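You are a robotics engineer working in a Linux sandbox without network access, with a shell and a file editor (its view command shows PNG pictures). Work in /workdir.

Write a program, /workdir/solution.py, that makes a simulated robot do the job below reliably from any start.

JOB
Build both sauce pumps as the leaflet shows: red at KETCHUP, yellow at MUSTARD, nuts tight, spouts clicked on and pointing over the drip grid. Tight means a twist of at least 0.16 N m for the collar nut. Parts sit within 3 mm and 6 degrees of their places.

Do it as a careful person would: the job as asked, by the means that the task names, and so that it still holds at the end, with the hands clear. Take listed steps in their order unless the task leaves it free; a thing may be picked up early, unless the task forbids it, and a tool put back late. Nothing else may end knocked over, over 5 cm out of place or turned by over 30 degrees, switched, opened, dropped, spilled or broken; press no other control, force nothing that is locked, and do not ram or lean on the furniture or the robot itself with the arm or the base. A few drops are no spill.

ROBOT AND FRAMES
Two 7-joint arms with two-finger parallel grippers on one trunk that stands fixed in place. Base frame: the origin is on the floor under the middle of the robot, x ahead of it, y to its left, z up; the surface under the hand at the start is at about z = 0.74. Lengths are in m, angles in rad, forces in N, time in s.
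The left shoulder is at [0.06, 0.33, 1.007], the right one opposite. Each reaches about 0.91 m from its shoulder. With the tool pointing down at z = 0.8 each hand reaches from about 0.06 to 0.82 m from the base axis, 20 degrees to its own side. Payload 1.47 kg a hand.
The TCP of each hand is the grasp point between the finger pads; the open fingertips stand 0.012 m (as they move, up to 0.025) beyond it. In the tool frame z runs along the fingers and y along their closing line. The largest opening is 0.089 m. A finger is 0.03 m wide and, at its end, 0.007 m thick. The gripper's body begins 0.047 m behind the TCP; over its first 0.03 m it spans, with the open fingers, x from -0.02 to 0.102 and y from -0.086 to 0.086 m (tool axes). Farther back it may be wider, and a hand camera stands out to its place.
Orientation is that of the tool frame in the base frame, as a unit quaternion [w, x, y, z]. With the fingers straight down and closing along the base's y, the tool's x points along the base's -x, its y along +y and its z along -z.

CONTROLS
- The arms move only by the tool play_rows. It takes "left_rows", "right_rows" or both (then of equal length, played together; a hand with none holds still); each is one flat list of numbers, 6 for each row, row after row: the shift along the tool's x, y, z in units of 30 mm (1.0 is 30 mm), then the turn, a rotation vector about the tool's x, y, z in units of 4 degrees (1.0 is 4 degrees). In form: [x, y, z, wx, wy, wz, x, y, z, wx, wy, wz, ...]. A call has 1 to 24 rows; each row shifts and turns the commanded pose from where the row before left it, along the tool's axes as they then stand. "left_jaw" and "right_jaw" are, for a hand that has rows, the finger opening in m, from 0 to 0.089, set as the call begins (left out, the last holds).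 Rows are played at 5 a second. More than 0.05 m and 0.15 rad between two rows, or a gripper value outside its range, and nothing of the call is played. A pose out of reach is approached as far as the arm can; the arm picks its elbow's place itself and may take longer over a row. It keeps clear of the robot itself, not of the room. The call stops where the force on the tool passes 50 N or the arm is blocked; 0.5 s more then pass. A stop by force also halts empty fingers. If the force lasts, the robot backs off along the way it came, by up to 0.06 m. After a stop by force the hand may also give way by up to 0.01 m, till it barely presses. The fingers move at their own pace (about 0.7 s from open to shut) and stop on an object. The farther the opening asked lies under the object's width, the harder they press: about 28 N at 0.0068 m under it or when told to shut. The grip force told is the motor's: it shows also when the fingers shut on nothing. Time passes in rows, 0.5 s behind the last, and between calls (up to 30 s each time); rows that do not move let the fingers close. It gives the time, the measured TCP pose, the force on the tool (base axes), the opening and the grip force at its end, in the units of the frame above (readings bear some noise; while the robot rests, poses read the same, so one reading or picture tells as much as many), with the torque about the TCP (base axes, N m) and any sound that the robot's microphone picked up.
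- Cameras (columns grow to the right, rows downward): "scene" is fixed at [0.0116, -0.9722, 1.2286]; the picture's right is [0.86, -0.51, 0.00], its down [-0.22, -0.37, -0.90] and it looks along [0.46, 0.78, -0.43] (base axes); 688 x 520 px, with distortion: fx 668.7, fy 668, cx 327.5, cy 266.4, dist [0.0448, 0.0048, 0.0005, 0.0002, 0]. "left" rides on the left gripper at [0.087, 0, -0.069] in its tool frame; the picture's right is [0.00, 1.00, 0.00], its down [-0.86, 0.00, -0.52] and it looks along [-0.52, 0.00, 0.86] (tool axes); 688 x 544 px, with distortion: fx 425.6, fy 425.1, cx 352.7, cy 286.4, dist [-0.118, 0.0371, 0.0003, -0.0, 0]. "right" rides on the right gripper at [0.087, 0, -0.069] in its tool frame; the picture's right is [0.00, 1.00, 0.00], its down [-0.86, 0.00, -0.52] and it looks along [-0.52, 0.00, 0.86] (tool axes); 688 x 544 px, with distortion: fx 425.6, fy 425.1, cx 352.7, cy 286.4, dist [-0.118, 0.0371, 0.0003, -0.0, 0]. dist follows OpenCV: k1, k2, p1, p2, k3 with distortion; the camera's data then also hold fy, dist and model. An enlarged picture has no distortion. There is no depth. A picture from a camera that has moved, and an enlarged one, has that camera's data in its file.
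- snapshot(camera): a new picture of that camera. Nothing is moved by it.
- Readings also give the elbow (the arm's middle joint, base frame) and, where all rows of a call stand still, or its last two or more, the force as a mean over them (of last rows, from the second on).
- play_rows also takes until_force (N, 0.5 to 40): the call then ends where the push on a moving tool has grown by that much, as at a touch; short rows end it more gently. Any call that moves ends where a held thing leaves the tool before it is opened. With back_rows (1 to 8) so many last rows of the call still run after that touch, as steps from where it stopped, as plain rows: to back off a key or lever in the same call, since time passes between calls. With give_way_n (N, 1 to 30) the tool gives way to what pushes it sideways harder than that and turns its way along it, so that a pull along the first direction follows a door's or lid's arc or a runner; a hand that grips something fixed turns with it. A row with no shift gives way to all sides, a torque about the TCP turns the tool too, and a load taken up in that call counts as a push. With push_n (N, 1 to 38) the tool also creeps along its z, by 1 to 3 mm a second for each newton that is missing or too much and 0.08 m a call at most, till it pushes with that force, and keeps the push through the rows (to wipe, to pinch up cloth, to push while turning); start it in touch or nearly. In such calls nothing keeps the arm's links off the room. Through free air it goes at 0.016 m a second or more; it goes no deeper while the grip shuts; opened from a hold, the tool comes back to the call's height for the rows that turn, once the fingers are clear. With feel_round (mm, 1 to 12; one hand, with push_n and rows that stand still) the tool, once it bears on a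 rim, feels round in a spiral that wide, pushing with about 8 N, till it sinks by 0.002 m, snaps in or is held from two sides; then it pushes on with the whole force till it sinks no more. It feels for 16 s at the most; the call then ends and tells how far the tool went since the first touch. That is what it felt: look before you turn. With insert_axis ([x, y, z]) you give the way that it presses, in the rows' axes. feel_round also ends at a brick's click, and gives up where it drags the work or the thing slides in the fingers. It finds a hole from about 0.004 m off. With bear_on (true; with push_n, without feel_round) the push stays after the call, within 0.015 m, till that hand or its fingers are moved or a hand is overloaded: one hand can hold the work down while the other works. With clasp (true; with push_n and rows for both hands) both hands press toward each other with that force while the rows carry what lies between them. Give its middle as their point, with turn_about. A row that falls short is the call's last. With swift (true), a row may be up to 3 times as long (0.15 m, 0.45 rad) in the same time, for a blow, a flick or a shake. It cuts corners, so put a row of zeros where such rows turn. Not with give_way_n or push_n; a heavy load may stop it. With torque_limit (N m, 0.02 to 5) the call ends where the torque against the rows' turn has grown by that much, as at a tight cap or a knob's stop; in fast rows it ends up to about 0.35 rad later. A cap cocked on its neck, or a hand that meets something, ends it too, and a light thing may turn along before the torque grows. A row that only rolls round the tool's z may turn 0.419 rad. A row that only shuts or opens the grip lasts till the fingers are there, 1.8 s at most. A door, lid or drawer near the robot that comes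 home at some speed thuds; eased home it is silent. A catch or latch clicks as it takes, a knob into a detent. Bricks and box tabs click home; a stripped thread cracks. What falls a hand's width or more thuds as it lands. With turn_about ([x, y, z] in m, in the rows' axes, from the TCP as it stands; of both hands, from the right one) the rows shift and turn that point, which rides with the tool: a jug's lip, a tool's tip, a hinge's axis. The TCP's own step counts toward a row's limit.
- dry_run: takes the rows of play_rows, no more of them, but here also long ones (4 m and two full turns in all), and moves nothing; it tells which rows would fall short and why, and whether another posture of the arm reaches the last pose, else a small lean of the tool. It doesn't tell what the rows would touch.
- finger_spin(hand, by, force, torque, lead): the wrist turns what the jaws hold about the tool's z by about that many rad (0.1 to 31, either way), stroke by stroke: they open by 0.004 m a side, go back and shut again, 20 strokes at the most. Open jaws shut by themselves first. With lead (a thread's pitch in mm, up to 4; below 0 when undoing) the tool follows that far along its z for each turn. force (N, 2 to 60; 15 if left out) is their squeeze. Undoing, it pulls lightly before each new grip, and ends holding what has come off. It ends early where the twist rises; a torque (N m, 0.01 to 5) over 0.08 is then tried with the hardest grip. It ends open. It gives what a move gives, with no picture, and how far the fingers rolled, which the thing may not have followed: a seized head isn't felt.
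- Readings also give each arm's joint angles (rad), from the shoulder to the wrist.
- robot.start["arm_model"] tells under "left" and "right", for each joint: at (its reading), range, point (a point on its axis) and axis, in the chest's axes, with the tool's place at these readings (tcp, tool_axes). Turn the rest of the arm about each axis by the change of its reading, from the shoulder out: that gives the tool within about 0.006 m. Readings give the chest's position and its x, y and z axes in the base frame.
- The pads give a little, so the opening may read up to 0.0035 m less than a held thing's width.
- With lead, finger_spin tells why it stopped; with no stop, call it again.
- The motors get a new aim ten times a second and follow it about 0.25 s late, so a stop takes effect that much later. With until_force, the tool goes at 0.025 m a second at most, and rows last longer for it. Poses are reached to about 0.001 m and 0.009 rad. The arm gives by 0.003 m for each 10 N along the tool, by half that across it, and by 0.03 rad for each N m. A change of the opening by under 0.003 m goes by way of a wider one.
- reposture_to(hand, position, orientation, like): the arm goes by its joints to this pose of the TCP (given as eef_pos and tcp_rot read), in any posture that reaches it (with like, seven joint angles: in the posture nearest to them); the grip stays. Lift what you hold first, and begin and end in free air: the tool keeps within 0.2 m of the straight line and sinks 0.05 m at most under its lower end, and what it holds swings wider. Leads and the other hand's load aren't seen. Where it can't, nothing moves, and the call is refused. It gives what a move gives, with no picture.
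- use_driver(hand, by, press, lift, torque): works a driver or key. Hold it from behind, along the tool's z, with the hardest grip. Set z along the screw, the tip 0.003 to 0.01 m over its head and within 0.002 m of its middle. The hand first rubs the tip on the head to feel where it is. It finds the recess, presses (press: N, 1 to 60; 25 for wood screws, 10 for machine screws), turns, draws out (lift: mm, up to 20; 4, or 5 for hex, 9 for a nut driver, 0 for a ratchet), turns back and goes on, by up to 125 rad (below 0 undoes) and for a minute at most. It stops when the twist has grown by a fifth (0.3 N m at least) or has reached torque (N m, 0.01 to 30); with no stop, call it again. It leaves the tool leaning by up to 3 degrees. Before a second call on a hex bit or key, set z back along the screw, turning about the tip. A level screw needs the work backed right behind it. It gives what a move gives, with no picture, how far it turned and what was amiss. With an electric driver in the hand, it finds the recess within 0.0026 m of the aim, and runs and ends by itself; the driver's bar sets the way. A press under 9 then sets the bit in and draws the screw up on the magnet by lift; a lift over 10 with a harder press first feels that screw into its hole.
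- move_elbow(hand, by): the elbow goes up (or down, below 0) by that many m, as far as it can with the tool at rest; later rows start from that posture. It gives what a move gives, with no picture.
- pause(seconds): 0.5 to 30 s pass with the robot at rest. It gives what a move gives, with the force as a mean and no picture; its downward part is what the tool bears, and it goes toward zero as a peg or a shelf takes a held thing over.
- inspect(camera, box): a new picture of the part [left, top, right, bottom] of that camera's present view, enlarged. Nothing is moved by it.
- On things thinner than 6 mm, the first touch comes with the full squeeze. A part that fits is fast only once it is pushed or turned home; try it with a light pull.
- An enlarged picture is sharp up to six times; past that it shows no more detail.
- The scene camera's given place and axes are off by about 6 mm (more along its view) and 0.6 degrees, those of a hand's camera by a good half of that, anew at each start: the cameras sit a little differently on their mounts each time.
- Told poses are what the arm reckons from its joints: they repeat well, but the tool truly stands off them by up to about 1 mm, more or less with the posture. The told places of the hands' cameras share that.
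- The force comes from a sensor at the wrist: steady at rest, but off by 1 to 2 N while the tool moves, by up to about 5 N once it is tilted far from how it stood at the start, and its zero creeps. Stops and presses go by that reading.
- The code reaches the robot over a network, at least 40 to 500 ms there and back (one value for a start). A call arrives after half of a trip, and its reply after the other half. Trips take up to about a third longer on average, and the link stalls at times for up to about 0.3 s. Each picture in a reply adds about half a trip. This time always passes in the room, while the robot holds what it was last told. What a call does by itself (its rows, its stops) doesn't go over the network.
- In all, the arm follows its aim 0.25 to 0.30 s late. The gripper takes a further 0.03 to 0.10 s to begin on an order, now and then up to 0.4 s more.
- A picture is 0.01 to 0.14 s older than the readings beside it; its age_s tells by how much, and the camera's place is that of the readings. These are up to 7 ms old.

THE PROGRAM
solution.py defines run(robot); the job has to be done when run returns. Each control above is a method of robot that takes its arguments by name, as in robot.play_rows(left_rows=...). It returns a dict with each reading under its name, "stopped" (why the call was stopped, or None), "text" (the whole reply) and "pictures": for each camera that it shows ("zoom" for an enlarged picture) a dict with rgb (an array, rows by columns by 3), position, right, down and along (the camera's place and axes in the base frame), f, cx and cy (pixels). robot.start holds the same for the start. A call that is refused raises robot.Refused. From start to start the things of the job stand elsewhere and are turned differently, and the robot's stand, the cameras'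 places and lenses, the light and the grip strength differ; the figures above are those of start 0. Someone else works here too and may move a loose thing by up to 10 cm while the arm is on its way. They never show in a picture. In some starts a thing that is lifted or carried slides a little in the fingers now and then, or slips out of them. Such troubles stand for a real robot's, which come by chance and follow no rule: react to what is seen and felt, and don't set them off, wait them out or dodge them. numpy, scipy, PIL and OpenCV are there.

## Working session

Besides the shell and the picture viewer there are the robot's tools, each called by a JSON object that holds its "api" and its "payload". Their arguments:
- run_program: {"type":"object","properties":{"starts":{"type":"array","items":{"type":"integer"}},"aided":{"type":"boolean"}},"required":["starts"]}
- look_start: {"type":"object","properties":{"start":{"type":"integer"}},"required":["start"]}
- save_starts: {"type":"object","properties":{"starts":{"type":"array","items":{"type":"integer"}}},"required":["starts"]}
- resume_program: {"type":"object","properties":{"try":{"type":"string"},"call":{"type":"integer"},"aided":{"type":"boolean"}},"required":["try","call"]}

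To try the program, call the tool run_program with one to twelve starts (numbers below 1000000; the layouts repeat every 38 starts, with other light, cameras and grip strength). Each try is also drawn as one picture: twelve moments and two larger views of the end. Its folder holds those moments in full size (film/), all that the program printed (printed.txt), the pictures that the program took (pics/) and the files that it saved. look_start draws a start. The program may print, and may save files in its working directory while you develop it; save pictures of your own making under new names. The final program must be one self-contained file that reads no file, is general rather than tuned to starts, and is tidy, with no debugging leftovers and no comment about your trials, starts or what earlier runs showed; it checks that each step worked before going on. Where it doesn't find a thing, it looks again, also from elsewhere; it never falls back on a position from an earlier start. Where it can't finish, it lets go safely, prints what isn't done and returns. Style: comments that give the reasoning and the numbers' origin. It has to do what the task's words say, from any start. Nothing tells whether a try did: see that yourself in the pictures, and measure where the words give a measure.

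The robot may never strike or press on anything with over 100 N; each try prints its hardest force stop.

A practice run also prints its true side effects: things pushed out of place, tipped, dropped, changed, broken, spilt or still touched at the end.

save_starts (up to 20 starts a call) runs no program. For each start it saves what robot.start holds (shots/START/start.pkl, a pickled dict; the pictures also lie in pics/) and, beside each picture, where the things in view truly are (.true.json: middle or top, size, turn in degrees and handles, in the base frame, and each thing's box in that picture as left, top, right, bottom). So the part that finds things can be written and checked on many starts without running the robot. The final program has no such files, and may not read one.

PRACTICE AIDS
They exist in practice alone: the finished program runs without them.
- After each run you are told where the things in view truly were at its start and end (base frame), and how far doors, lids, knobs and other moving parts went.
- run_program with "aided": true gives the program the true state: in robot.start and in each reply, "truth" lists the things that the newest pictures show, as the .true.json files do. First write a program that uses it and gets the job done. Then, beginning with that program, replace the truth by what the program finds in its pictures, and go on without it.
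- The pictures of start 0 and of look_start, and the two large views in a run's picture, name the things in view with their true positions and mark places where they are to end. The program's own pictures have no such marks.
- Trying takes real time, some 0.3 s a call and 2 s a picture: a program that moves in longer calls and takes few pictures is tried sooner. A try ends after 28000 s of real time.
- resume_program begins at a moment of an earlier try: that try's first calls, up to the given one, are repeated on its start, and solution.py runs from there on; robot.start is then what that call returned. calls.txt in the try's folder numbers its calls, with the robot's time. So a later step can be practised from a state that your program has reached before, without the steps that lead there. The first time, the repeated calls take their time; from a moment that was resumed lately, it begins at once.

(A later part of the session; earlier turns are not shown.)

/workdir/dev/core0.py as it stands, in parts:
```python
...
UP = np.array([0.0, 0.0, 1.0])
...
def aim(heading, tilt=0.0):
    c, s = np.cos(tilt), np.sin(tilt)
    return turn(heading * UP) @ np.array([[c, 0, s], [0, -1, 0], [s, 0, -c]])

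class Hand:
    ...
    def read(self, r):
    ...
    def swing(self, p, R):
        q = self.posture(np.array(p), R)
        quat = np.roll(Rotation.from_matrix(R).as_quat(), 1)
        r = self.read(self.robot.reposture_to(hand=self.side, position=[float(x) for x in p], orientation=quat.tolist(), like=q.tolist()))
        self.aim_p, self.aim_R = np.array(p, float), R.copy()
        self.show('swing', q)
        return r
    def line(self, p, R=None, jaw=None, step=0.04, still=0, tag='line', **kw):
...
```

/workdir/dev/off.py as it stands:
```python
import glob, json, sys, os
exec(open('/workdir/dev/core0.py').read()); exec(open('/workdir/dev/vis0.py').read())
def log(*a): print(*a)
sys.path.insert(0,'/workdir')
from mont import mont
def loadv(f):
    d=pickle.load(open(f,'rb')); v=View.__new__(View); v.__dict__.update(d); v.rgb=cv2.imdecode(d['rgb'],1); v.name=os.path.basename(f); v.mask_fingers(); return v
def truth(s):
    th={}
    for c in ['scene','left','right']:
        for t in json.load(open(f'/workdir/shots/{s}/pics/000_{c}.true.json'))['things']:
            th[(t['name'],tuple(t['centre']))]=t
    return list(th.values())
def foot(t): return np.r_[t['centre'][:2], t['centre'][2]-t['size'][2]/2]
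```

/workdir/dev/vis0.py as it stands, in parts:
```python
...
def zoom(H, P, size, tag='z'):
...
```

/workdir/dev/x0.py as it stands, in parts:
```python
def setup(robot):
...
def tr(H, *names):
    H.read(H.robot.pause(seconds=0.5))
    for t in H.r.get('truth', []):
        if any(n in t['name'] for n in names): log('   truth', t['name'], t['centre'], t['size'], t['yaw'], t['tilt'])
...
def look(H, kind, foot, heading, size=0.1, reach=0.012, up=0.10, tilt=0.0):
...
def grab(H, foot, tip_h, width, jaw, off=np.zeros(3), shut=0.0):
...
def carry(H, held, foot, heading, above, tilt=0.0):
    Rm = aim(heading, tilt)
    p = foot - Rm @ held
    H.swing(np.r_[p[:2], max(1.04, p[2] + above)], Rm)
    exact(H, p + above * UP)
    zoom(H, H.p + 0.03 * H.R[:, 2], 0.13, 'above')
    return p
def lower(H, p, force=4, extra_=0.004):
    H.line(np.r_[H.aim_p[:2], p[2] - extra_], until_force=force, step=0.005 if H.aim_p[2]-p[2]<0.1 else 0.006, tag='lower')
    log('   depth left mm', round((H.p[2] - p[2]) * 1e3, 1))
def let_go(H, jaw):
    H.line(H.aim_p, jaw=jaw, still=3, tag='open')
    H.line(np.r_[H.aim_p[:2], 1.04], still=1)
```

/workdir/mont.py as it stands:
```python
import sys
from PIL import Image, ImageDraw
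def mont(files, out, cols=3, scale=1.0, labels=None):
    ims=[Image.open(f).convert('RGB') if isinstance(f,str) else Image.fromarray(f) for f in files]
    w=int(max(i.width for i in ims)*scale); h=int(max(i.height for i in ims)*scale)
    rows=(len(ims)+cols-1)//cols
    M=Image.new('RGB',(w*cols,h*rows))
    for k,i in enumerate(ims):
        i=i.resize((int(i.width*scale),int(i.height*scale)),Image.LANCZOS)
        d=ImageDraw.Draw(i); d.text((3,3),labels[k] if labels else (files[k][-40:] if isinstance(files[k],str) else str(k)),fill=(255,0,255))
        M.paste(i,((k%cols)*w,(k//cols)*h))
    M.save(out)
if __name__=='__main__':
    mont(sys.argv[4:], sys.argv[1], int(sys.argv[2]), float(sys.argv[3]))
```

```bash
cd /workdir && cat > dev/lg.sh <<'E'
#!/bin/bash
sed -E 's/ q \[[^]]*\]( \[[^]]*\])?//; s/  +/ /g; s/\[ /[/g' "$@" | cut -c1-230
E
chmod +x dev/lg.sh; dev/lg.sh runs/010_start0/log.txt | grep -v "^[0-9.]* \(line\|swing\|fix\).*\] *$"; cat > dev/mv.py <<'E'
exec(open('/workdir/dev/off.py').read())
d=sys.argv[1]; pat=sys.argv[2] if len(sys.argv)>2 else ''; cols=int(sys.argv[3]) if len(sys.argv)>3 else 5; sc=float(sys.argv[4]) if len(sys.argv)>4 else 0.5
import re
fs=[f for f in sorted(glob.glob(d+'/v*.pkl')) if re.search(pat,os.path.basename(f))]
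mont([loadv(f).rgb for f in fs],'v/m1.png',cols,sc,[os.path.basename(f) for f in fs])
E
python3 dev/mv.py runs/010_start0 '' 6 0.45
```

```text
16.2 shut r [0.2985 -0.3855 0.7779] err [0.1 -0.5 -0.1] [0. 0. 0.] w 0.0321 28.1 f [0.3 0.3 0.5] m [0.08 0.02 -0.01] 
18.9 lift r [0.2977 -0.3857 1.0402] err [-0.8 -0.2 0.2] [0. 0. 2.] w 0.0321 28.0 f [0.4 0.1 -0.3] m [-0.02 0.07 0. ] 
21.8 swing r [0.4394 0.0069 1.0426] err [1.4 -9.4 2.6] [-10. 7. -29.] w 0.0 23.0 f [-0.2 0.6 0.1] m [-0.07 -0.02 0. ] stopped (right hand): the held thing left the tool; the commanded pose is now the measured one heard: thud stopp
28.1 lower r [0.4388 0.0107 0.7914] err [1.4 -14. 13.5] [-8. 6. -34.] w 0.0 22.9 f [-0.1 0.6 0.5] m [-0.08 0.01 0.01] stopped in row 5 (right hand): the force on the tool changed by as much as was asked; the commanded pose now lie
 depth left mm 9.5
30.2 open r [0.439 0.0115 0.7926] err [0.2 0.8 1.2] [1. -1. 0.] w 0.036 0.1 f [0.2 0.8 2.9] m [0.01 -0.03 0.01] 
 truth sauce pump stand [0.436, -0.043, 0.773] [0.244, 0.184, 0.066] 178.0 0
 truth drip grid [0.479, 0.014, 0.762] [0.17, 0.055, 0.018] -3.0 4
look well [0.3743 -0.0705 0.74 ] 0.5 0.57
look jar [0.5243 -0.4448 0.744 ] 0.99 0.95
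50.3 shut r [0.5244 -0.4892 0.8468] err [0.1 0.1 -0.2] [-2. -2. 2.] w 0.0057 27.1 f [0.5 0. 0.3] m [-0.01 0.06 -0.01] 
52.6 lift r [0.5244 -0.4896 1.04 ] err [0. -0.4 0. ] [-4. -2. 2.] w 0.0057 26.6 f [0.6 -0.1 -0.4] m [-0.03 0.09 0. ] 
64.7 lower r [0.3753 -0.1147 0.8506] err [0.9 0.6 3.9] [4. 0. 4.] w 0.0057 27.5 f [0. 0.2 0.3] m [-0.06 -0.06 0. ] stopped in row 15 (right hand): the force on the tool changed by as much as was asked; the commanded pose now lies 
 depth left mm -0.1
66.6 open r [0.3745 -0.1155 0.8507] err [-0.8 -0.8 0.1] [0. 0. 0.] w 0.0201 0.0 f [0.1 0.5 -0.1] m [-0.09 0.01 -0.01] 
look jar [0.3747 -0.0703 0.748 ] 0.99 0.87
 truth sauce pump stand [0.436, -0.043, 0.773] [0.244, 0.184, 0.066] 178.0 0
 truth yellow sauce jar [0.375, -0.07, 0.798] [0.094, 0.094, 0.1] -89.0 0
look lid [0.5246 -0.325 0.744 ] 0.81 0.93
87.6 shut r [0.5247 -0.3246 0.7793] err [-0. -0. -0.3] [0. -2. 4.] w 0.0459 27.6 f [0.1 0. 0. ] m [0.03 0. -0.01] 
90.3 lift r [0.5247 -0.3247 1.04 ] err [0. -0.1 0. ] [0. -2. 4.] w 0.0459 27.7 f [-0.1 0.2 -0.7] m [-0.04 -0.01 -0.01] 
99.0 lower r [0.3757 -0.0694 0.8764] err [0.8 0.4 3.1] [0. -2. 4.] w 0.0459 27.8 f [-0.1 0. 0.2] m [0.02 -0.06 0. ] stopped in row 4 (right hand): the force on the tool changed by as much as was asked; the commanded pose now lies 
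 depth left mm -0.9
101.1 open r [0.3751 -0.0704 0.8763] err [-0.6 -1. -0.1] [0. 0. 0.] w 0.0603 0.0 f [-0.3 0.1 -0.1] m [-0.02 -0.05 0. ] 
look lid [0.3755 -0.0692 0.842 ] 0.73 0.88
 truth pump lid [0.528, 0.135, 0.755] [0.096, 0.096, 0.022] 11.0 0
 truth yellow sauce jar [0.375, -0.07, 0.798] [0.094, 0.094, 0.1] -89.0 0
 truth pump lid [0.376, -0.069, 0.852] [0.096, 0.096, 0.022] -90.0 0
look cylinder [0.4249 -0.5816 0.74 ] 0.56 0.57
118.2 shut r [0.4251 -0.5815 0.8646] err [0.2 0.1 0.2] [3. 6. 3.] w 0.0321 28.4 f [-0.4 -0.3 0. ] m [0.05 -0.02 0. ] 
120.5 lift r [0.4248 -0.5818 1.04 ] err [-0.3 -0.3 0. ] [1. 4. 3.] w 0.0321 27.3 f [0.2 -0.4 -0.5] m [0.05 0.03 -0.01] 
128.1 lower r [0.3756 -0.0692 0.9712] err [0.7 0. 79.6] [0. 0. 2.] w 0.0321 27.8 f [0.6 -0.7 0.4] m [0.09 -0.08 0. ] stopped in row 7 (right hand): the force on the tool changed by as much as was asked; the commanded pose now lies
 depth left mm 75.6
130.0 open r [0.3754 -0.0692 0.9712] err [-0.2 0. 0. ] [-0. 2. -0.] w 0.0501 0.0 f [-0.2 -0.3 -0.4] m [0.03 -0.02 -0.01] 
look cylinder [0.3838 -0.0691 0.771 ] 0.18 0.18
 truth pump lid [0.528, 0.135, 0.755] [0.096, 0.096, 0.022] 11.0 0
 truth pump cylinder [0.448, 0.423, 0.796] [0.042, 0.042, 0.112] 96.0 0
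 truth yellow sauce jar [0.375, -0.07, 0.798] [0.094, 0.094, 0.1] -89.0 0
 truth pump lid [0.375, -0.069, 0.852] [0.096, 0.096, 0.022] -90.0 0
 truth pump cylinder [0.381, -0.073, 0.9] [0.042, 0.042, 0.112] -150.0 9
147.4 shut r [0.5573 -0.5672 0.7672] err [0.3 -0.2 -0.2] [1. 4. -1.] w 0.0159 27.5 f [-0.2 -0.6 0.4] m [0.08 -0.02 0. ] 
150.1 lift r [0.557 -0.567 1.0401] err [-0.3 0.2 0.1] [1. 4. -1.] w 0.0159 28.1 f [-0.3 -0.2 -0.3] m [0.01 -0.05 -0.01] 
154.9 line r [0.3915 -0.064 0.9838] err [7.5 5.1 63.6] [14. -16. -4.] w 0.0159 28.1 f [-2. -0.4 4.7] m [-0.08 0.08 -0.03] stopped in row 4 (right hand): the force on the tool passed its limit at 51 N (the readings are from after t
156.2 fix r [0.3873 -0.067 0.9829] err [0.3 0.1 -0.9] [2. -0. 0.] w 0.0159 27.6 f [-1.3 0. 3.1] m [-0.01 0.03 -0.01] stops so far: 1, the hardest at 51 N
158.1 line r [0.3937 -0.0618 0.9819] err [9.7 7.3 71.7] [18. -20. 0.] w 0.0159 28.1 f [0.1 -0.2 0.1] m [0.04 -0.01 0. ] stopped in row 2 (right hand): the force on the tool passed its limit at 73 N (the readings are from after the
160.1 open r [0.3931 -0.0612 0.9819] err [-0.6 0.6 0. ] [2. -4. 2.] w 0.03 0.0 f [-0.2 -0.3 0.2] m [0.02 -0.02 0. ] heard: thud stops so far: 2, the hardest at 73 N
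161.5 line r [0.393 -0.0616 1.0405] err [-0.7 0.2 0.5] [2. -4. 2.] w 0.03 0.1 f [-0.1 0.1 0.1] m [-0.03 -0.01 0. ] stops so far: 2, the hardest at 73 N
 truth pump cylinder [0.448, 0.423, 0.796] [0.042, 0.042, 0.112] 96.0 0
 truth valve ball [0.289, 0.177, 0.752] [0.016, 0.016, 0.016] -41.0 0
 truth pump cylinder [0.381, -0.073, 0.9] [0.042, 0.042, 0.112] -150.0 8
 truth valve ball [0.473, 0.067, 0.748] [0.016, 0.016, 0.016] -90.0 53
165.6 swing r [0.2349 -0.3605 1.0297] err [0. -0.5 -0.3] [-2. -2. -2.] w 0.03 0.0 f [-0.5 -0.1 0.1] m [-0.01 -0.07 -0.01] stops so far: 2, the hardest at 73 N
167.6 line r [0.2348 -0.36 0.892 ] err [-0.1 0. -0. ] [0. 0. 0.] w 0.03 0.1 f [-0.1 -0.7 0.6] m [0.07 -0.02 -0.03] stops so far: 2, the hardest at 73 N
look spring [0.2148 -0.3598 0.74 ] 0.69 0.85
169.8 line r [0.2297 -0.3604 0.8485] err [-0.1 -0.6 -0.3] [-0. 0. -2.] w 0.0453 0.0 f [0.3 0.2 0.1] m [-0.06 0.06 -0.01] stops so far: 2, the hardest at 73 N
171.3 line r [0.2204 -0.3597 0.7999] err [0.6 0.1 0.1] [0. 0. 0.] w 0.0453 0.0 f [-0.2 -0.2 0. ] m [0. -0.03 -0.01] stops so far: 2, the hardest at 73 N
172.7 fix r [0.2205 -0.3597 0.8 ] err [1. 0.2 0.2] [0. -2. 0.] w 0.0453 0.1 f [0. -0.6 -0.2] m [0.06 0. -0.03] stops so far: 2, the hardest at 73 N
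174.8 shut r [0.22 -0.3603 0.8001] err [0.5 -0.4 0.3] [0. -2. 0.] w 0.0225 27.7 f [0.1 -0.3 0.1] m [0.02 0.02 -0.02] stops so far: 2, the hardest at 73 N
177.6 lift r [0.2203 -0.361 1.0397] err [0.3 -0.7 -0.3] [0. -2. 0.] w 0.0225 27.3 f [0.2 -0.3 -0.4] m [0.02 0.04 -0.02] stops so far: 2, the hardest at 73 N
180.3 swing r [0.3889 -0.0682 1.0399] err [-0.2 0.9 -0.1] [1. 2. 6.] w 0.0225 27.5 f [-0.5 -0.1 0. ] m [0. -0.07 -0.02] stops so far: 2, the hardest at 73 N
182.0 line r [0.3892 -0.0692 0.9528] err [0.1 -0.1 -0.3] [2. 2. -2.] w 0.0225 27.9 f [-0.1 -0.4 0.2] m [0.03 -0.02 -0.02] stops so far: 2, the hardest at 73 N
184.4 lower r [0.3897 -0.0691 0.9413] err [0.6 0. 28.2] [2. 2. -2.] w 0.0225 27.8 f [0.3 -0.8 0.4] m [0.08 0.07 -0.04] stopped in row 5 (right hand): the force on the tool changed by as much as was asked; the commanded pose now li
 depth left mm 28.2
186.4 open r [0.3897 -0.0691 0.9414] err [0. 0. 0.1] [0. 0. 0.] w 0.0348 0.0 f [0.1 -0.6 0.1] m [0.05 0.03 -0.03] stops so far: 2, the hardest at 73 N
188.1 line r [0.3888 -0.0693 1.0407] err [-0.9 -0.2 0.7] [-0. -2. -0.] w 0.0348 0.1 f [0.1 -0.4 0. ] m [0.03 0.01 -0.02] stops so far: 2, the hardest at 73 N
 truth pump cylinder [0.448, 0.423, 0.796] [0.042, 0.042, 0.112] 96.0 0
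 truth valve ball [0.289, 0.177, 0.752] [0.016, 0.016, 0.016] -41.0 0
 truth return spring [0.527, 0.363, 0.767] [0.023, 0.023, 0.055] -23.0 0
 truth pump cylinder [0.376, -0.069, 0.827] [0.042, 0.042, 0.112] -149.0 0
 truth valve ball [0.473, 0.067, 0.748] [0.016, 0.016, 0.016] -90.0 53
 truth return spring [0.36, -0.069, 0.901] [0.023, 0.023, 0.055] -113.0 49
192.9 swing r [0.4305 -0.4115 1.0303] err [0.5 0.5 0.3] [2. 0. -2.] w 0.0348 0.0 f [-0.2 -0.2 0.5] m [0.02 -0.02 0. ] stops so far: 2, the hardest at 73 N
194.8 line r [0.43 -0.411 0.9438] err [0. 1. -0.2] [2. 0. -4.] w 0.0348 0.0 f [0.1 -0.1 0.6] m [0.01 0.02 -0.01] stops so far: 2, the hardest at 73 N
look plunger [0.4293 -0.4119 0.744 ] 0.66 0.78
197.8 line r [0.429 -0.4124 0.8896] err [-0.3 -0.5 0.3] [2. 0. -4.] w 0.0348 0.0 f [-0.1 0. 0.6] m [-0.01 -0.01 -0.01] stops so far: 2, the hardest at 73 N
199.2 line r [0.429 -0.4116 0.8397] err [-0.3 0.3 0.4] [2. 0. -2.] w 0.0348 0.0 f [-0.3 -0.7 0.6] m [0.08 -0.04 -0.01] stops so far: 2, the hardest at 73 N
201.5 shut r [0.429 -0.4117 0.8394] err [-0.3 0.2 0.1] [2. 0. -4.] w 0.012 28.4 f [0. -0.8 0.4] m [0.08 0.01 -0.01] stops so far: 2, the hardest at 73 N
204.1 lift r [0.4294 -0.4117 1.0399] err [0.4 0. -0.1] [2. 0. -4.] w 0.012 28.2 f [0. -0.3 -0.1] m [0.03 0.01 0. ] stops so far: 2, the hardest at 73 N
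207.5 swing r [0.384 -0.0704 1.0404] err [0.5 -1.3 0.4] [2. 0. -4.] w 0.012 28.0 f [0.3 -0.2 0.1] m [0.01 0.05 -0.01] stops so far: 2, the hardest at 73 N
209.0 line r [0.3841 -0.07 0.9885] err [0.6 -0.9 0.1] [4. -6. -4.] w 0.012 27.9 f [1.6 -0.2 1.1] m [0.07 -0.14 -0.01] stops so far: 2, the hardest at 73 N
210.3 fix r [0.3836 -0.0693 0.9891] err [0.4 -0.7 0.7] [2. -6. -2.] w 0.012 27.7 f [2. -0.3 0.9] m [0.01 -0.15 0.01] stops so far: 2, the hardest at 73 N
212.6 lower r [0.3839 -0.0688 0.9809] err [0.7 -0.2 67.5] [0. -8. -4.] w 0.012 28.5 f [0.7 -0.4 0.1] m [0.14 -0.07 0. ] stopped in row 4 (right hand): the force on the tool changed by as much as was asked; the commanded pose now l
 depth left mm 67.5
215.3 open r [0.3828 -0.0688 0.9804] err [-1.1 0. -0.5] [-2. 10. 2.] w 0.0297 0.1 f [-0.2 -0.3 0.6] m [0.04 -0.02 -0.01] stops so far: 2, the hardest at 73 N
216.8 line r [0.3836 -0.0687 1.0406] err [-0.3 0.1 0.6] [-2. 10. 2.] w 0.0297 0.1 f [0. -0.3 0.7] m [0.04 0. -0.01] stops so far: 2, the hardest at 73 N
 truth pump cylinder [0.448, 0.423, 0.796] [0.042, 0.042, 0.112] 96.0 0
 truth valve ball [0.289, 0.177, 0.752] [0.016, 0.016, 0.016] -41.0 0
 truth return spring [0.527, 0.363, 0.767] [0.023, 0.023, 0.055] -23.0 0
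 truth red-tipped plunger [0.43, 0.232, 0.794] [0.024, 0.024, 0.1] -90.0 0
 truth pump cylinder [0.375, -0.071, 0.827] [0.042, 0.042, 0.112] -152.0 0
 truth valve ball [0.473, 0.067, 0.748] [0.016, 0.016, 0.016] -90.0 53
 truth return spring [0.376, -0.072, 0.804] [0.023, 0.023, 0.055] -124.0 0
 truth yellow-tipped plunger [0.508, -0.096, 0.788] [0.024, 0.024, 0.1] -63.0 137
```

View /workdir/v/m1.png

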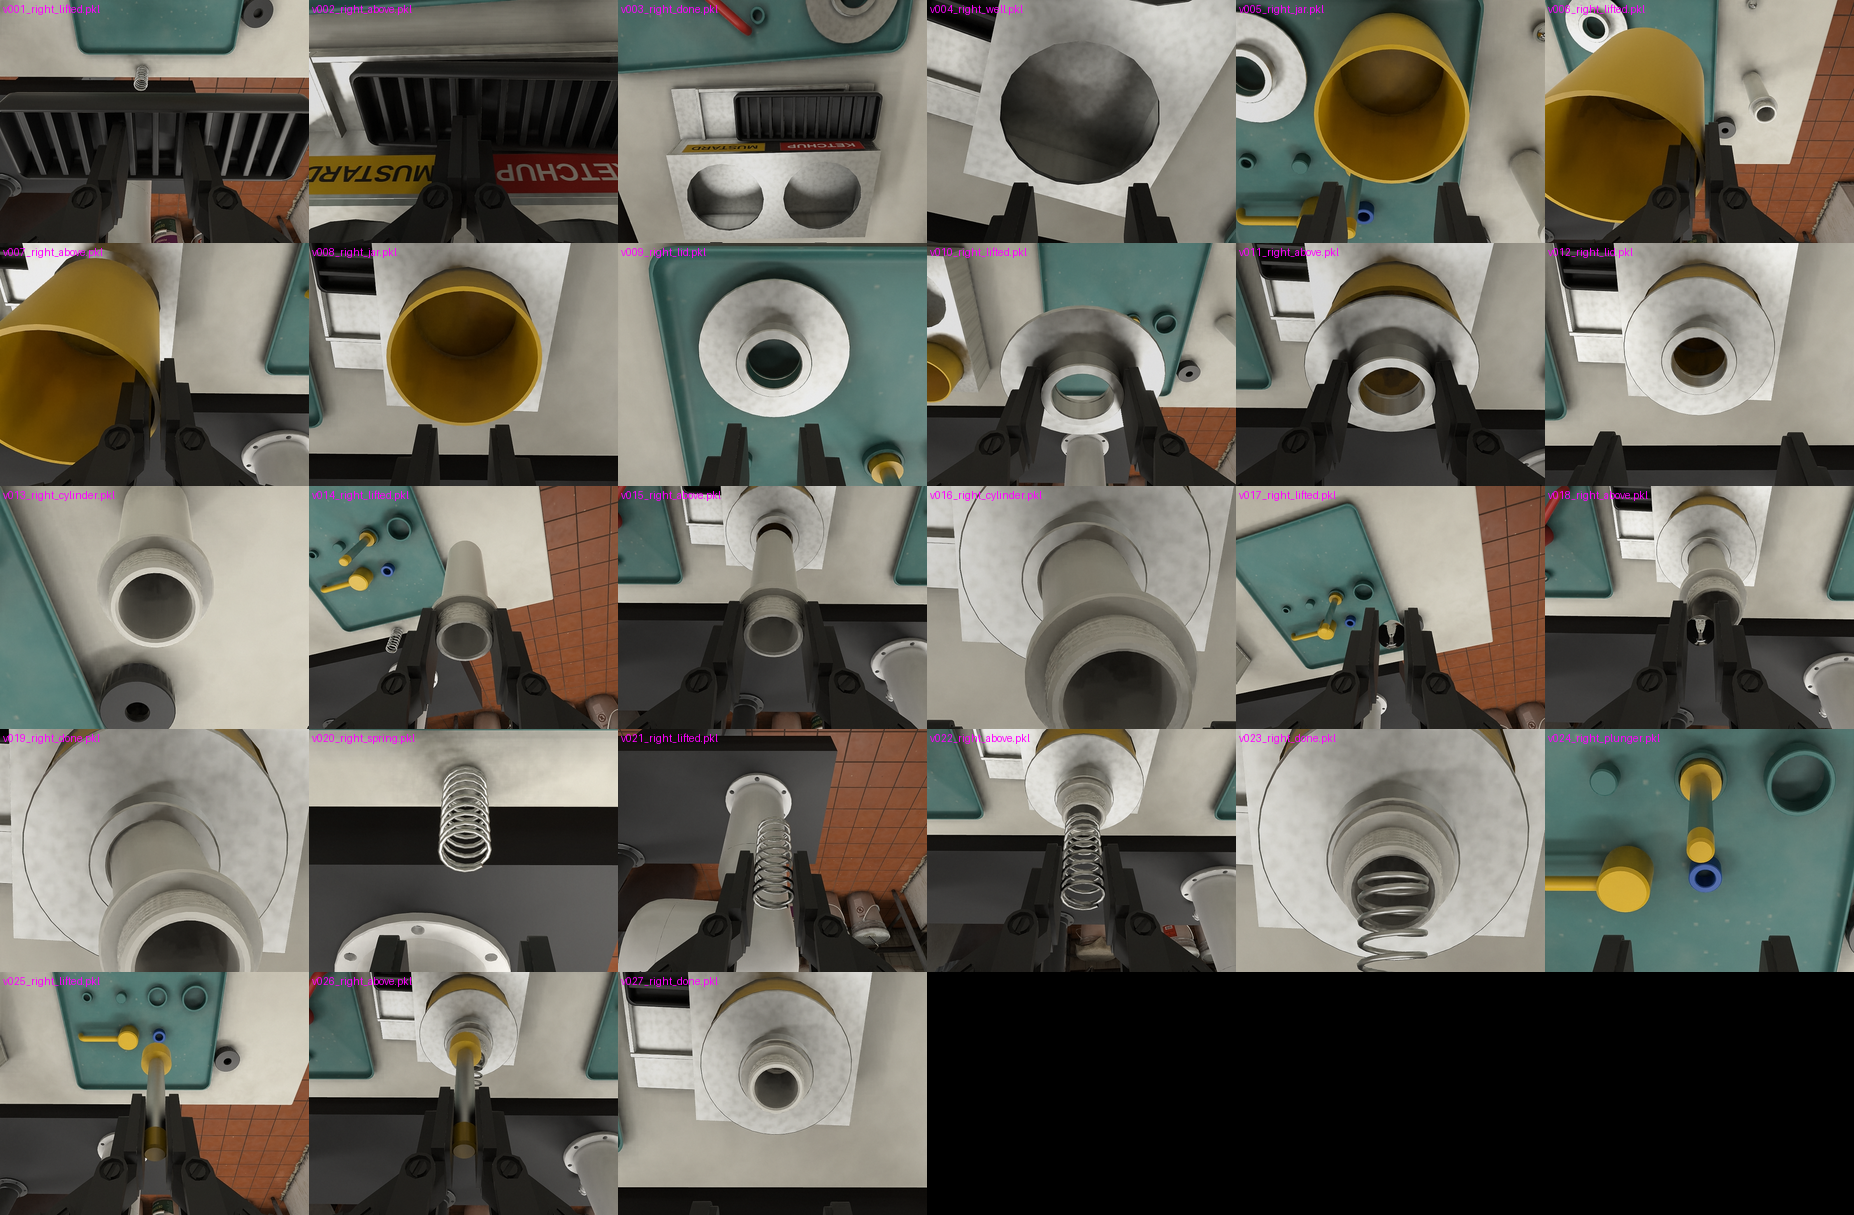

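```bash
cd /workdir && awk '$2>120 && $2<133' runs/010_start0/calls.txt; grep -n "^12[0-9]" runs/010_start0/log.txt | cut -c1-200; cat > /tmp/a.py <<'E'
exec(open('/workdir/dev/off.py').read())
ims=[cv2.resize(loadv(f'runs/010_start0/{n}.pkl').rgb,None,fx=1.3,fy=1.3,interpolation=cv2.INTER_CUBIC) for n in ['v010_right_lifted','v015_right_above','v012_right_lid','v016_right_cylinder']]
mont(ims,'v/a.png',2,1)
E
python3 /tmp/a.py
```

```text
66 120.5 s play_rows
67 120.9 s inspect
68 123.8 s reposture_to
69 125.3 s play_rows
70 125.6 s inspect
71 128.1 s play_rows
72 130.0 s play_rows
73 131.6 s play_rows
66:120.5 lift r [ 0.4248 -0.5818  1.04  ] err [-0.3 -0.3  0. ] [1. 4. 3.] w 0.0321 27.3 f [ 0.2 -0.4 -0.5] m [ 0.05  0.03 -0.01] q [-0.54 -0.12 -0.06  1.96 -0.01  1.3  -0.3 ] 
67:123.8 swing r [ 0.375  -0.0688  1.04  ] err [0.1 0.4 0. ] [0. 4. 2.] w 0.0321 27.7 f [-0.5 -0.4 -0.4] m [ 0.04 -0.08  0.  ] q [ 0.69 -0.23  0.    2.08  0.    1.3   0.69] [ 0.69 -0.24  0.    2.08  0
68:125.3 line r [ 0.3746 -0.0695  0.9958] err [-0.3 -0.3  0.2] [0. 4. 2.] w 0.0321 27.2 f [ 0.3 -0.3 -0.4] m [ 0.03  0.05 -0.01] q [ 0.68 -0.22  0.    2.19  0.    1.18  0.69] 
69:128.1 lower r [ 0.3756 -0.0692  0.9712] err [ 0.7  0.  79.6] [0. 0. 2.] w 0.0321 27.8 f [ 0.6 -0.7  0.4] m [ 0.09 -0.08  0.  ] q [ 0.68 -0.2   0.01  2.24  0.    1.1   0.69] stopped in row 7 (right 
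```

View /workdir/v/a.png

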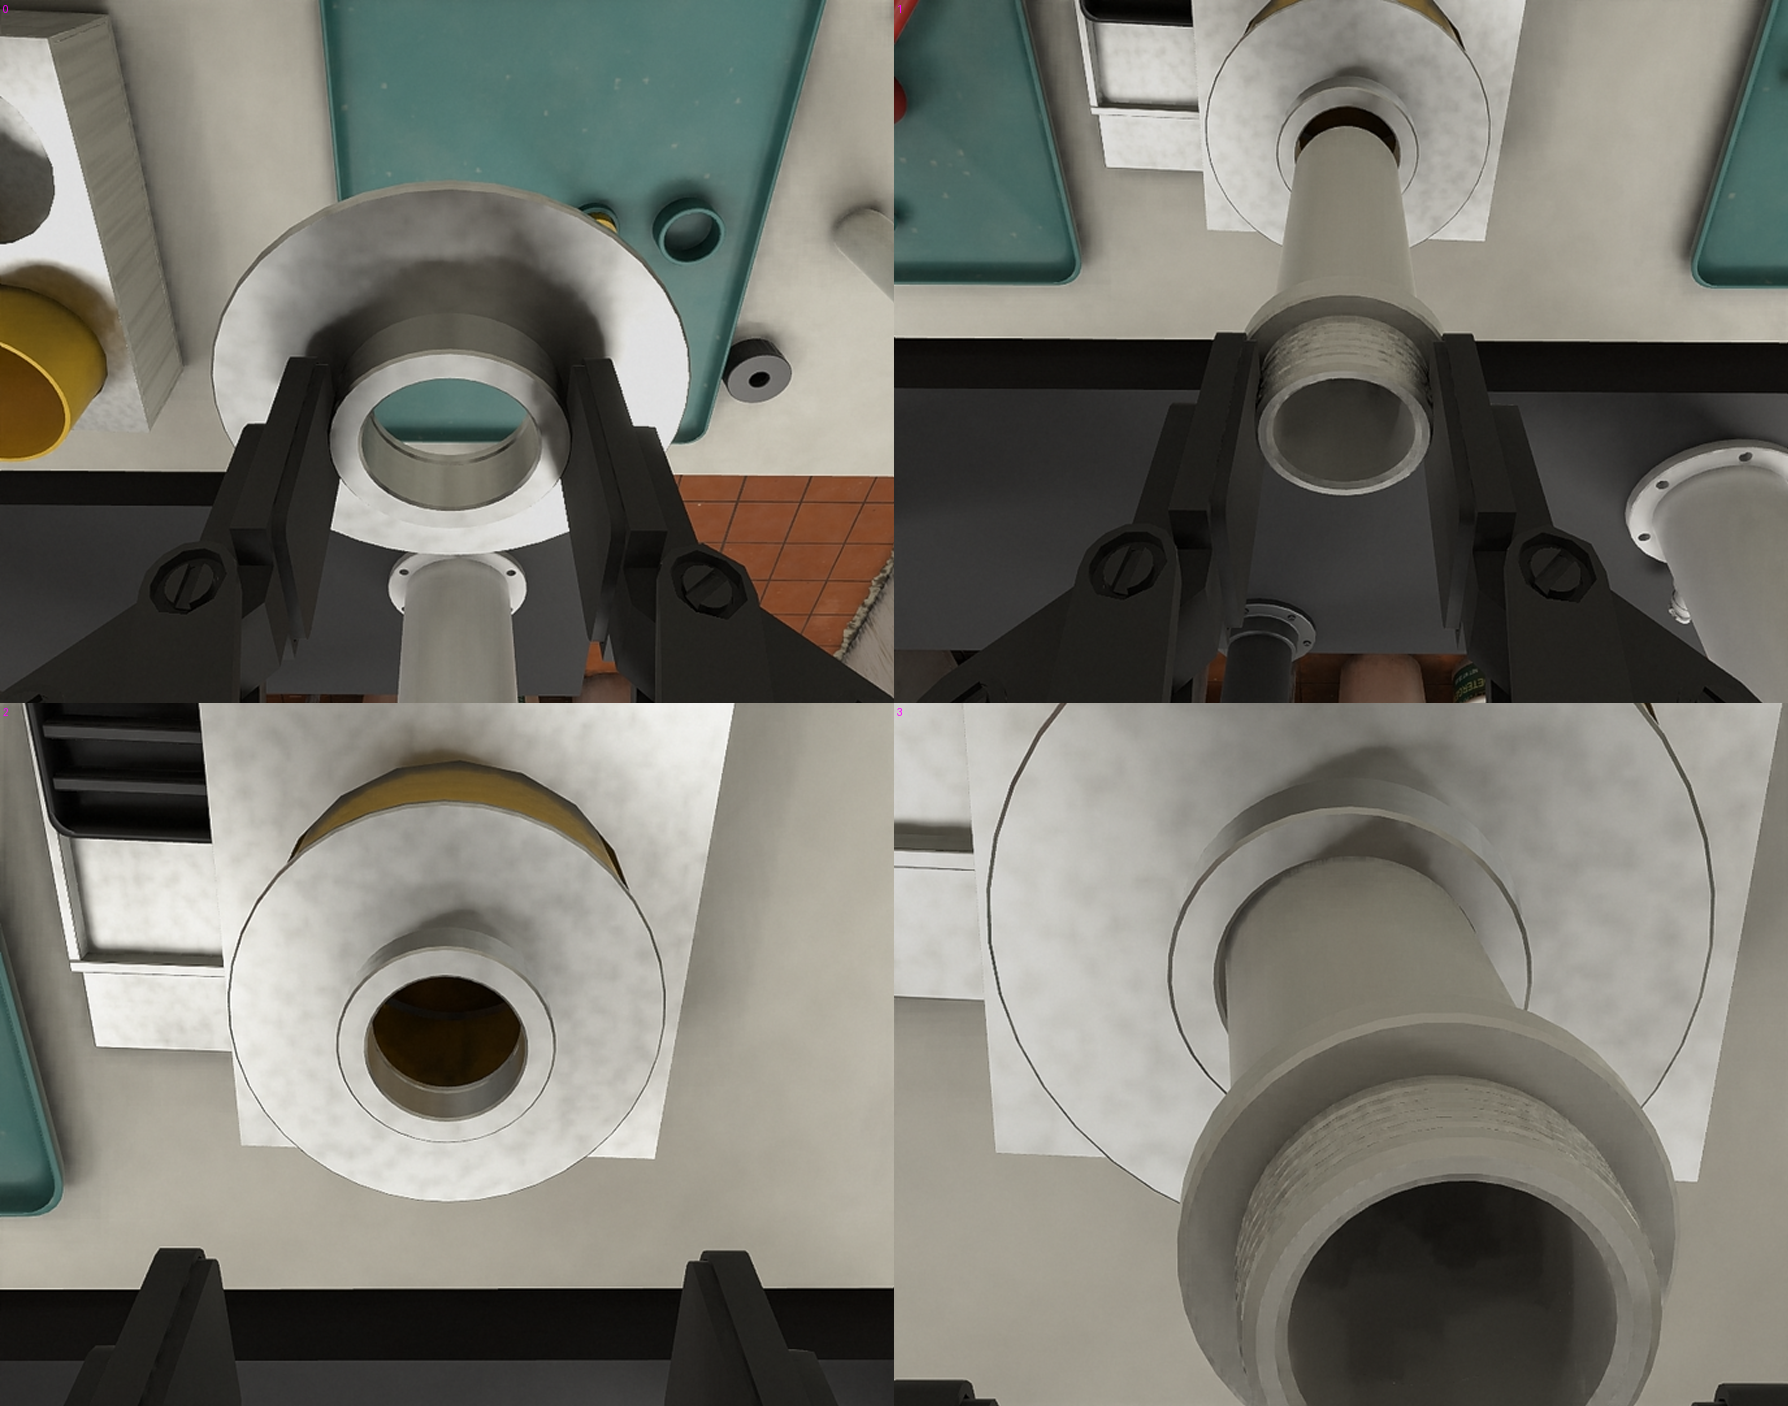

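```bash
cd /workdir && cat >> dev/x0.py <<'E'
def feel(H, push=6, width=3, rows=2, tag='feel'):
    H.line(H.aim_p, still=rows-1, push_n=push, feel_round=width, insert_axis=(H.R.T@-UP).tolist(), tag=tag)
def press(H, push=6, rows=5, **kw):
    H.line(H.aim_p, still=rows-1, push_n=push, tag='press', **kw)
def insert(H, p, force=4, extra_=0.003, push=6, width=3):
    for i in range(4):
        lower(H,p,force,extra_)
        if H.p[2]-p[2] < 0.002 or not H.r['stopped']: break
        feel(H,push,width)
        if H.p[2]-p[2] < 0.002: break
E
cat > dev/e9.py <<'E'
def run(robot):
    L, H = setup(robot)
    lid=np.array([0.3755,-0.0692,0.841])
    p=np.r_[H.p[:2],0.9712-0.0756-0.001]
    feel(H)
    insert(H,p); let_go(H,0.05)
    cyl=look(H,'cylinder',lid+(0.022-0.093)*UP,0.0,0.08); tr(H,'yellow sauce','lid','cyl')
    # ball
    foot=np.array([0.557,-0.567,0.74])
    H.swing([0.557,-0.567,1.03], aim(-0.3)); H.line([0.557,-0.567,0.86], still=2)
    held=grab(H, foot, 0.002, 0.016, 0.04)
    p=carry(H, held, cyl+0.112*UP, 0.0, 0.02)
    lower(H,p,extra_=0); let_go(H,0.03); H.swing(cyl+0.3*UP+[-0.05,0,0],aim(0,0.3)); zoom(H,cyl+0.1*UP,0.08,'done'); tr(H,'ball','cyl')
    # spring
    foot=look(H,'spring',np.array([0.215,-0.36,0.74]),0.0,0.1,tilt=-0.2)
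    held=grab(H, foot, 0.035, 0.023, 0.045)
    p=carry(H, held, cyl+(0.112-0.030)*UP, 0.0, 0.04, tilt=-0.2)
    insert(H,p,extra_=0); let_go(H,0.035); H.swing(cyl+0.3*UP+[-0.05,0,0],aim(0,0.3)); zoom(H,cyl+0.1*UP,0.08,'done'); tr(H,'ball','cyl','spring')
    # plunger
    foot=look(H,'plunger',np.array([0.43,-0.412,0.744]),0.0,0.1)
    held=grab(H, foot, 0.08, 0.012, 0.035)
    p=carry(H, held, cyl+(0.112-0.025)*UP, 0.0, 0.035)
    insert(H,p,force=3,extra_=0); let_go(H,0.03); zoom(H,cyl+0.14*UP,0.12,'done'); tr(H,'ball','cyl','spring','plunger')
E
cat dev/core0.py dev/vis0.py dev/x0.py dev/e9.py > solution.py
```

```text
(no output)
```

{"api": "resume_program", "payload": {"try": "010_start0", "call": 71, "aided": true}}

```text
start 0: the program ran to its end; ended at 273 s after 64 calls; force stops 0; side effects: none; picture: runs/011_start0/film.png
truly, at the start (base frame, m): sauce pump stand middle [0.436, -0.043, 0.773], turned 178.0 degrees; drip grid middle [0.298, -0.385, 0.753], turned -90.0 degrees; red sauce jar middle [0.525, 0.265, 0.794], turned -90.0 degrees; pump lid middle [0.528, 0.135, 0.755], turned 11.0 degrees; pump cylinder middle [0.448, 0.423, 0.796], turned 96.0 degrees; valve ball middle [0.289, 0.177, 0.752], turned -41.0 degrees; return spring middle [0.527, 0.363, 0.767], turned -23.0 degrees; red-tipped plunger middle [0.43, 0.232, 0.794], turned -90.0 degrees; portion ring middle [0.293, 0.347, 0.747], turned -145.0 degrees; yellow sauce jar middle [0.525, -0.445, 0.794], turned -90.0 degrees; pump lid middle [0.525, -0.325, 0.755], turned -90.0 degrees; pump cylinder middle [0.426, -0.582, 0.796], turned -167.0 degrees; valve ball middle [0.557, -0.567, 0.748], turned 130.0 degrees; return spring middle [0.215,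 -0.36, 0.767], turned -135.0 degrees; yellow-tipped plunger middle [0.43, -0.412, 0.794], turned -90.0 degrees; portion ring middle [0.365, -0.415, 0.751], turned -90.0 degrees
truly, at the end (base frame, m): sauce pump stand middle [0.436, -0.043, 0.773], turned 178.0 degrees; drip grid middle [0.479, 0.014, 0.762], turned -3.0 degrees; red sauce jar middle [0.525, 0.265, 0.794], turned -90.0 degrees; pump lid middle [0.528, 0.135, 0.755], turned 11.0 degrees; pump cylinder middle [0.448, 0.423, 0.796], turned 96.0 degrees; valve ball middle [0.289, 0.177, 0.752], turned -41.0 degrees; return spring middle [0.527, 0.363, 0.767], turned -23.0 degrees; red-tipped plunger middle [0.43, 0.232, 0.794], turned -90.0 degrees; portion ring middle [0.293, 0.347, 0.747], turned -145.0 degrees; yellow sauce jar middle [0.375, -0.07, 0.798], turned -90.0 degrees; pump lid middle [0.375, -0.068, 0.852], turned -91.0 degrees; pump cylinder middle [0.375, -0.067, 0.827], turned -149.0 degrees; yellow-tipped plunger middle [0.375, -0.067, 0.882], turned -88.0 degrees; portion ring middle [0.365, -0.415, 0.751], turned -90.0 degrees; collar nut middle [0.32, 0.247, 0.753], turned 167.0 degrees; red spout middle [0.383, 0.139, 0.759], turned 48.0 degrees
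```

```bash
cd /workdir && sed -i 's/cut -c1-230/sed -E "s\/stopped in row ([0-9]+) .(left|right) hand.: the force on the tool changed by as much as was asked.*\/TOUCH row \\1\/" | cut -c1-400/' dev/lg.sh; dev/lg.sh runs/011_start0/log.txt | grep -v "^[0-9.]* \(line\|swing\|fix\).*\] *$"; python3 dev/mv.py runs/011_start0 '' 5 0.5
```

```text
154.7 feel r [0.3749 -0.0693 0.8949] err [-0.4 -0.2 -76.5] [-10. 36. 8.] w 0.0321 26.8 f [-0.3 -0.8 1.2] m [0.04 0.03 -0.02] stopped in row 2 (right hand): it sank and bears again, or is held from two sides; the commanded pose is now the measured one the right tool went since the first touch: [-0.0009, -0.0003, -0.0761] stopped in row 2 (right hand): it sank and bears again, or is held from two si
156.2 lower r [0.3755 -0.0688 0.8948] err [0.6 0.5 3.2] [2. -2. -2.] w 0.0321 27.5 f [-0.2 -0.3 0. ] m [0.05 -0.07 -0.01] TOUCH row 1
 depth left mm 0.2
158.1 open r [0.3754 -0.0689 0.8948] err [-0.1 -0.1 0. ] [0. 0. 0.] w 0.0501 0.1 f [0. -0.4 0. ] m [0.04 0. -0.01] 
look cylinder [0.3738 -0.0688 0.77 ] 0.82 0.69
 truth pump lid [0.528, 0.135, 0.755] [0.096, 0.096, 0.022] 11.0 0
 truth pump cylinder [0.448, 0.423, 0.796] [0.042, 0.042, 0.112] 96.0 0
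 truth yellow sauce jar [0.374, -0.07, 0.798] [0.094, 0.094, 0.1] -90.0 0
 truth pump lid [0.374, -0.069, 0.852] [0.096, 0.096, 0.022] -91.0 0
 truth pump cylinder [0.375, -0.069, 0.827] [0.042, 0.042, 0.112] -150.0 0
175.8 shut r [0.5572 -0.5681 0.7677] err [0.1 -0.8 0.3] [-0. -2. 1.] w 0.0159 27.8 f [-0.1 -0.3 0.2] m [0.03 -0.02 0. ] 
178.6 lift r [0.558 -0.5686 1.0402] err [0.8 -0.5 0.2] [-0. -2. 1.] w 0.0159 27.3 f [0.1 -0.4 -0.2] m [0.04 0.03 0. ] 
187.2 lower r [0.3745 -0.0683 0.9093] err [0. 0. -0.4] [0. 0. 0.] w 0.0159 27.6 f [0. 0. -0.1] m [-0.01 -0.01 -0.01] 
 depth left mm -0.4
189.2 open r [0.3744 -0.0683 0.9094] err [-0.1 0. 0.1] [0. 0. 0.] w 0.03 0.0 f [-0.2 0.1 0.1] m [-0.02 -0.03 -0.01] heard: thud
 truth pump cylinder [0.448, 0.423, 0.796] [0.042, 0.042, 0.112] 96.0 0
 truth valve ball [0.289, 0.177, 0.752] [0.016, 0.016, 0.016] -41.0 0
 truth pump cylinder [0.375, -0.069, 0.827] [0.042, 0.042, 0.112] -150.0 0
 truth valve ball [0.375, -0.069, 0.783] [0.016, 0.016, 0.016] -60.0 140
look spring [0.2143 -0.3594 0.74 ] 0.64 0.79
206.5 shut r [0.2202 -0.3589 0.8002] err [1. 0.2 0.4] [0. 2. 0.] w 0.0225 27.5 f [0.4 -0.2 0.7] m [0. 0.06 -0.02] 
209.2 lift r [0.2201 -0.3589 1.0405] err [-0.1 0. 0.5] [0. 2. 0.] w 0.0225 28.2 f [0.2 -0.3 0.3] m [0.02 0.03 -0.02] 
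218.6 lower r [0.3794 -0.0689 0.9428] err [0.2 -0.2 30.6] [0. 0. 0.] w 0.0225 28.2 f [-0.1 -0.4 0.5] m [0. 0. -0.02] TOUCH row 4
 depth left mm 30.6
225.1 feel r [0.3793 -0.0703 0.9093] err [-0.1 -1.4 -33.5] [0. 0. 0.] w 0.0225 27.8 f [-0.3 -0.7 1.3] m [0.01 -0.02 -0.03] stopped in row 2 (right hand): it sank and bears again, or is held from two sides; the commanded pose is now the measured one the right tool went since the first touch: [-0.0004, -0.0018, -0.0336] stopped in row 2 (right hand): it sank and bears again, or is held from two side
227.1 open r [0.3794 -0.0703 0.9093] err [0.1 0. 0. ] [0. 0. 0.] w 0.0348 0.2 f [0.1 -0.3 0.1] m [0.01 0.03 -0.02] 
 truth pump cylinder [0.448, 0.423, 0.796] [0.042, 0.042, 0.112] 96.0 0
 truth valve ball [0.289, 0.177, 0.752] [0.016, 0.016, 0.016] -41.0 0
 truth return spring [0.527, 0.363, 0.767] [0.023, 0.023, 0.055] -23.0 0
 truth pump cylinder [0.373, -0.071, 0.827] [0.042, 0.042, 0.112] -150.0 0
 truth valve ball [0.373, -0.071, 0.783] [0.016, 0.016, 0.016] -60.0 140
 truth return spring [0.373, -0.07, 0.804] [0.023, 0.023, 0.055] -137.0 0
look plunger [0.4292 -0.4119 0.744 ] 0.65 0.78
243.2 shut r [0.4295 -0.4117 0.8494] err [0.3 0.2 0.1] [0. -2. 2.] w 0.012 27.8 f [0. -0.5 0.7] m [0.06 0.01 -0.01] 
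245.5 lift r [0.4297 -0.4118 1.0399] err [0.2 -0.1 -0.1] [0. -2. 2.] w 0.012 28.3 f [0.2 -0.1 0.3] m [0. 0.04 -0.01] 
253.8 lower r [0.3748 -0.0683 0.9881] err [0.5 0.5 25.7] [-2. -2. 2.] w 0.012 28.1 f [-0.3 -0.4 1. ] m [-0.01 0. -0.01] TOUCH row 4
 depth left mm 25.7
267.6 feel r [0.374 -0.0649 0.9364] err [-0.8 3.4 -51.7] [-8. 8. -2.] w 0.012 27.4 f [0.3 -0.4 0.7] m [-0.02 0.03 -0.01] stopped in row 2 (right hand): it sank and bears again, or is held from two sides; the commanded pose is now the measured one the right tool went since the first touch: [-0.0008, 0.0034, -0.0514] stopped in row 2 (right hand): it sank and bears again, or is held from two sides; 
269.5 open r [0.3741 -0.0649 0.9364] err [0.1 0. 0. ] [0. 0. 0.] w 0.03 0.0 f [0. -0.5 0.4] m [0.05 0. -0.01] 
 truth pump cylinder [0.448, 0.423, 0.796] [0.042, 0.042, 0.112] 96.0 0
 truth valve ball [0.289, 0.177, 0.752] [0.016, 0.016, 0.016] -41.0 0
 truth return spring [0.527, 0.363, 0.767] [0.023, 0.023, 0.055] -23.0 0
 truth red-tipped plunger [0.43, 0.232, 0.794] [0.024, 0.024, 0.1] -90.0 0
 truth pump cylinder [0.375, -0.067, 0.827] [0.042, 0.042, 0.112] -149.0 0
 truth valve ball [0.375, -0.067, 0.783] [0.016, 0.016, 0.016] -59.0 139
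 truth return spring [0.375, -0.067, 0.804] [0.023, 0.023, 0.055] -136.0 0
 truth yellow-tipped plunger [0.375, -0.067, 0.882] [0.024, 0.024, 0.1] -88.0 0
```

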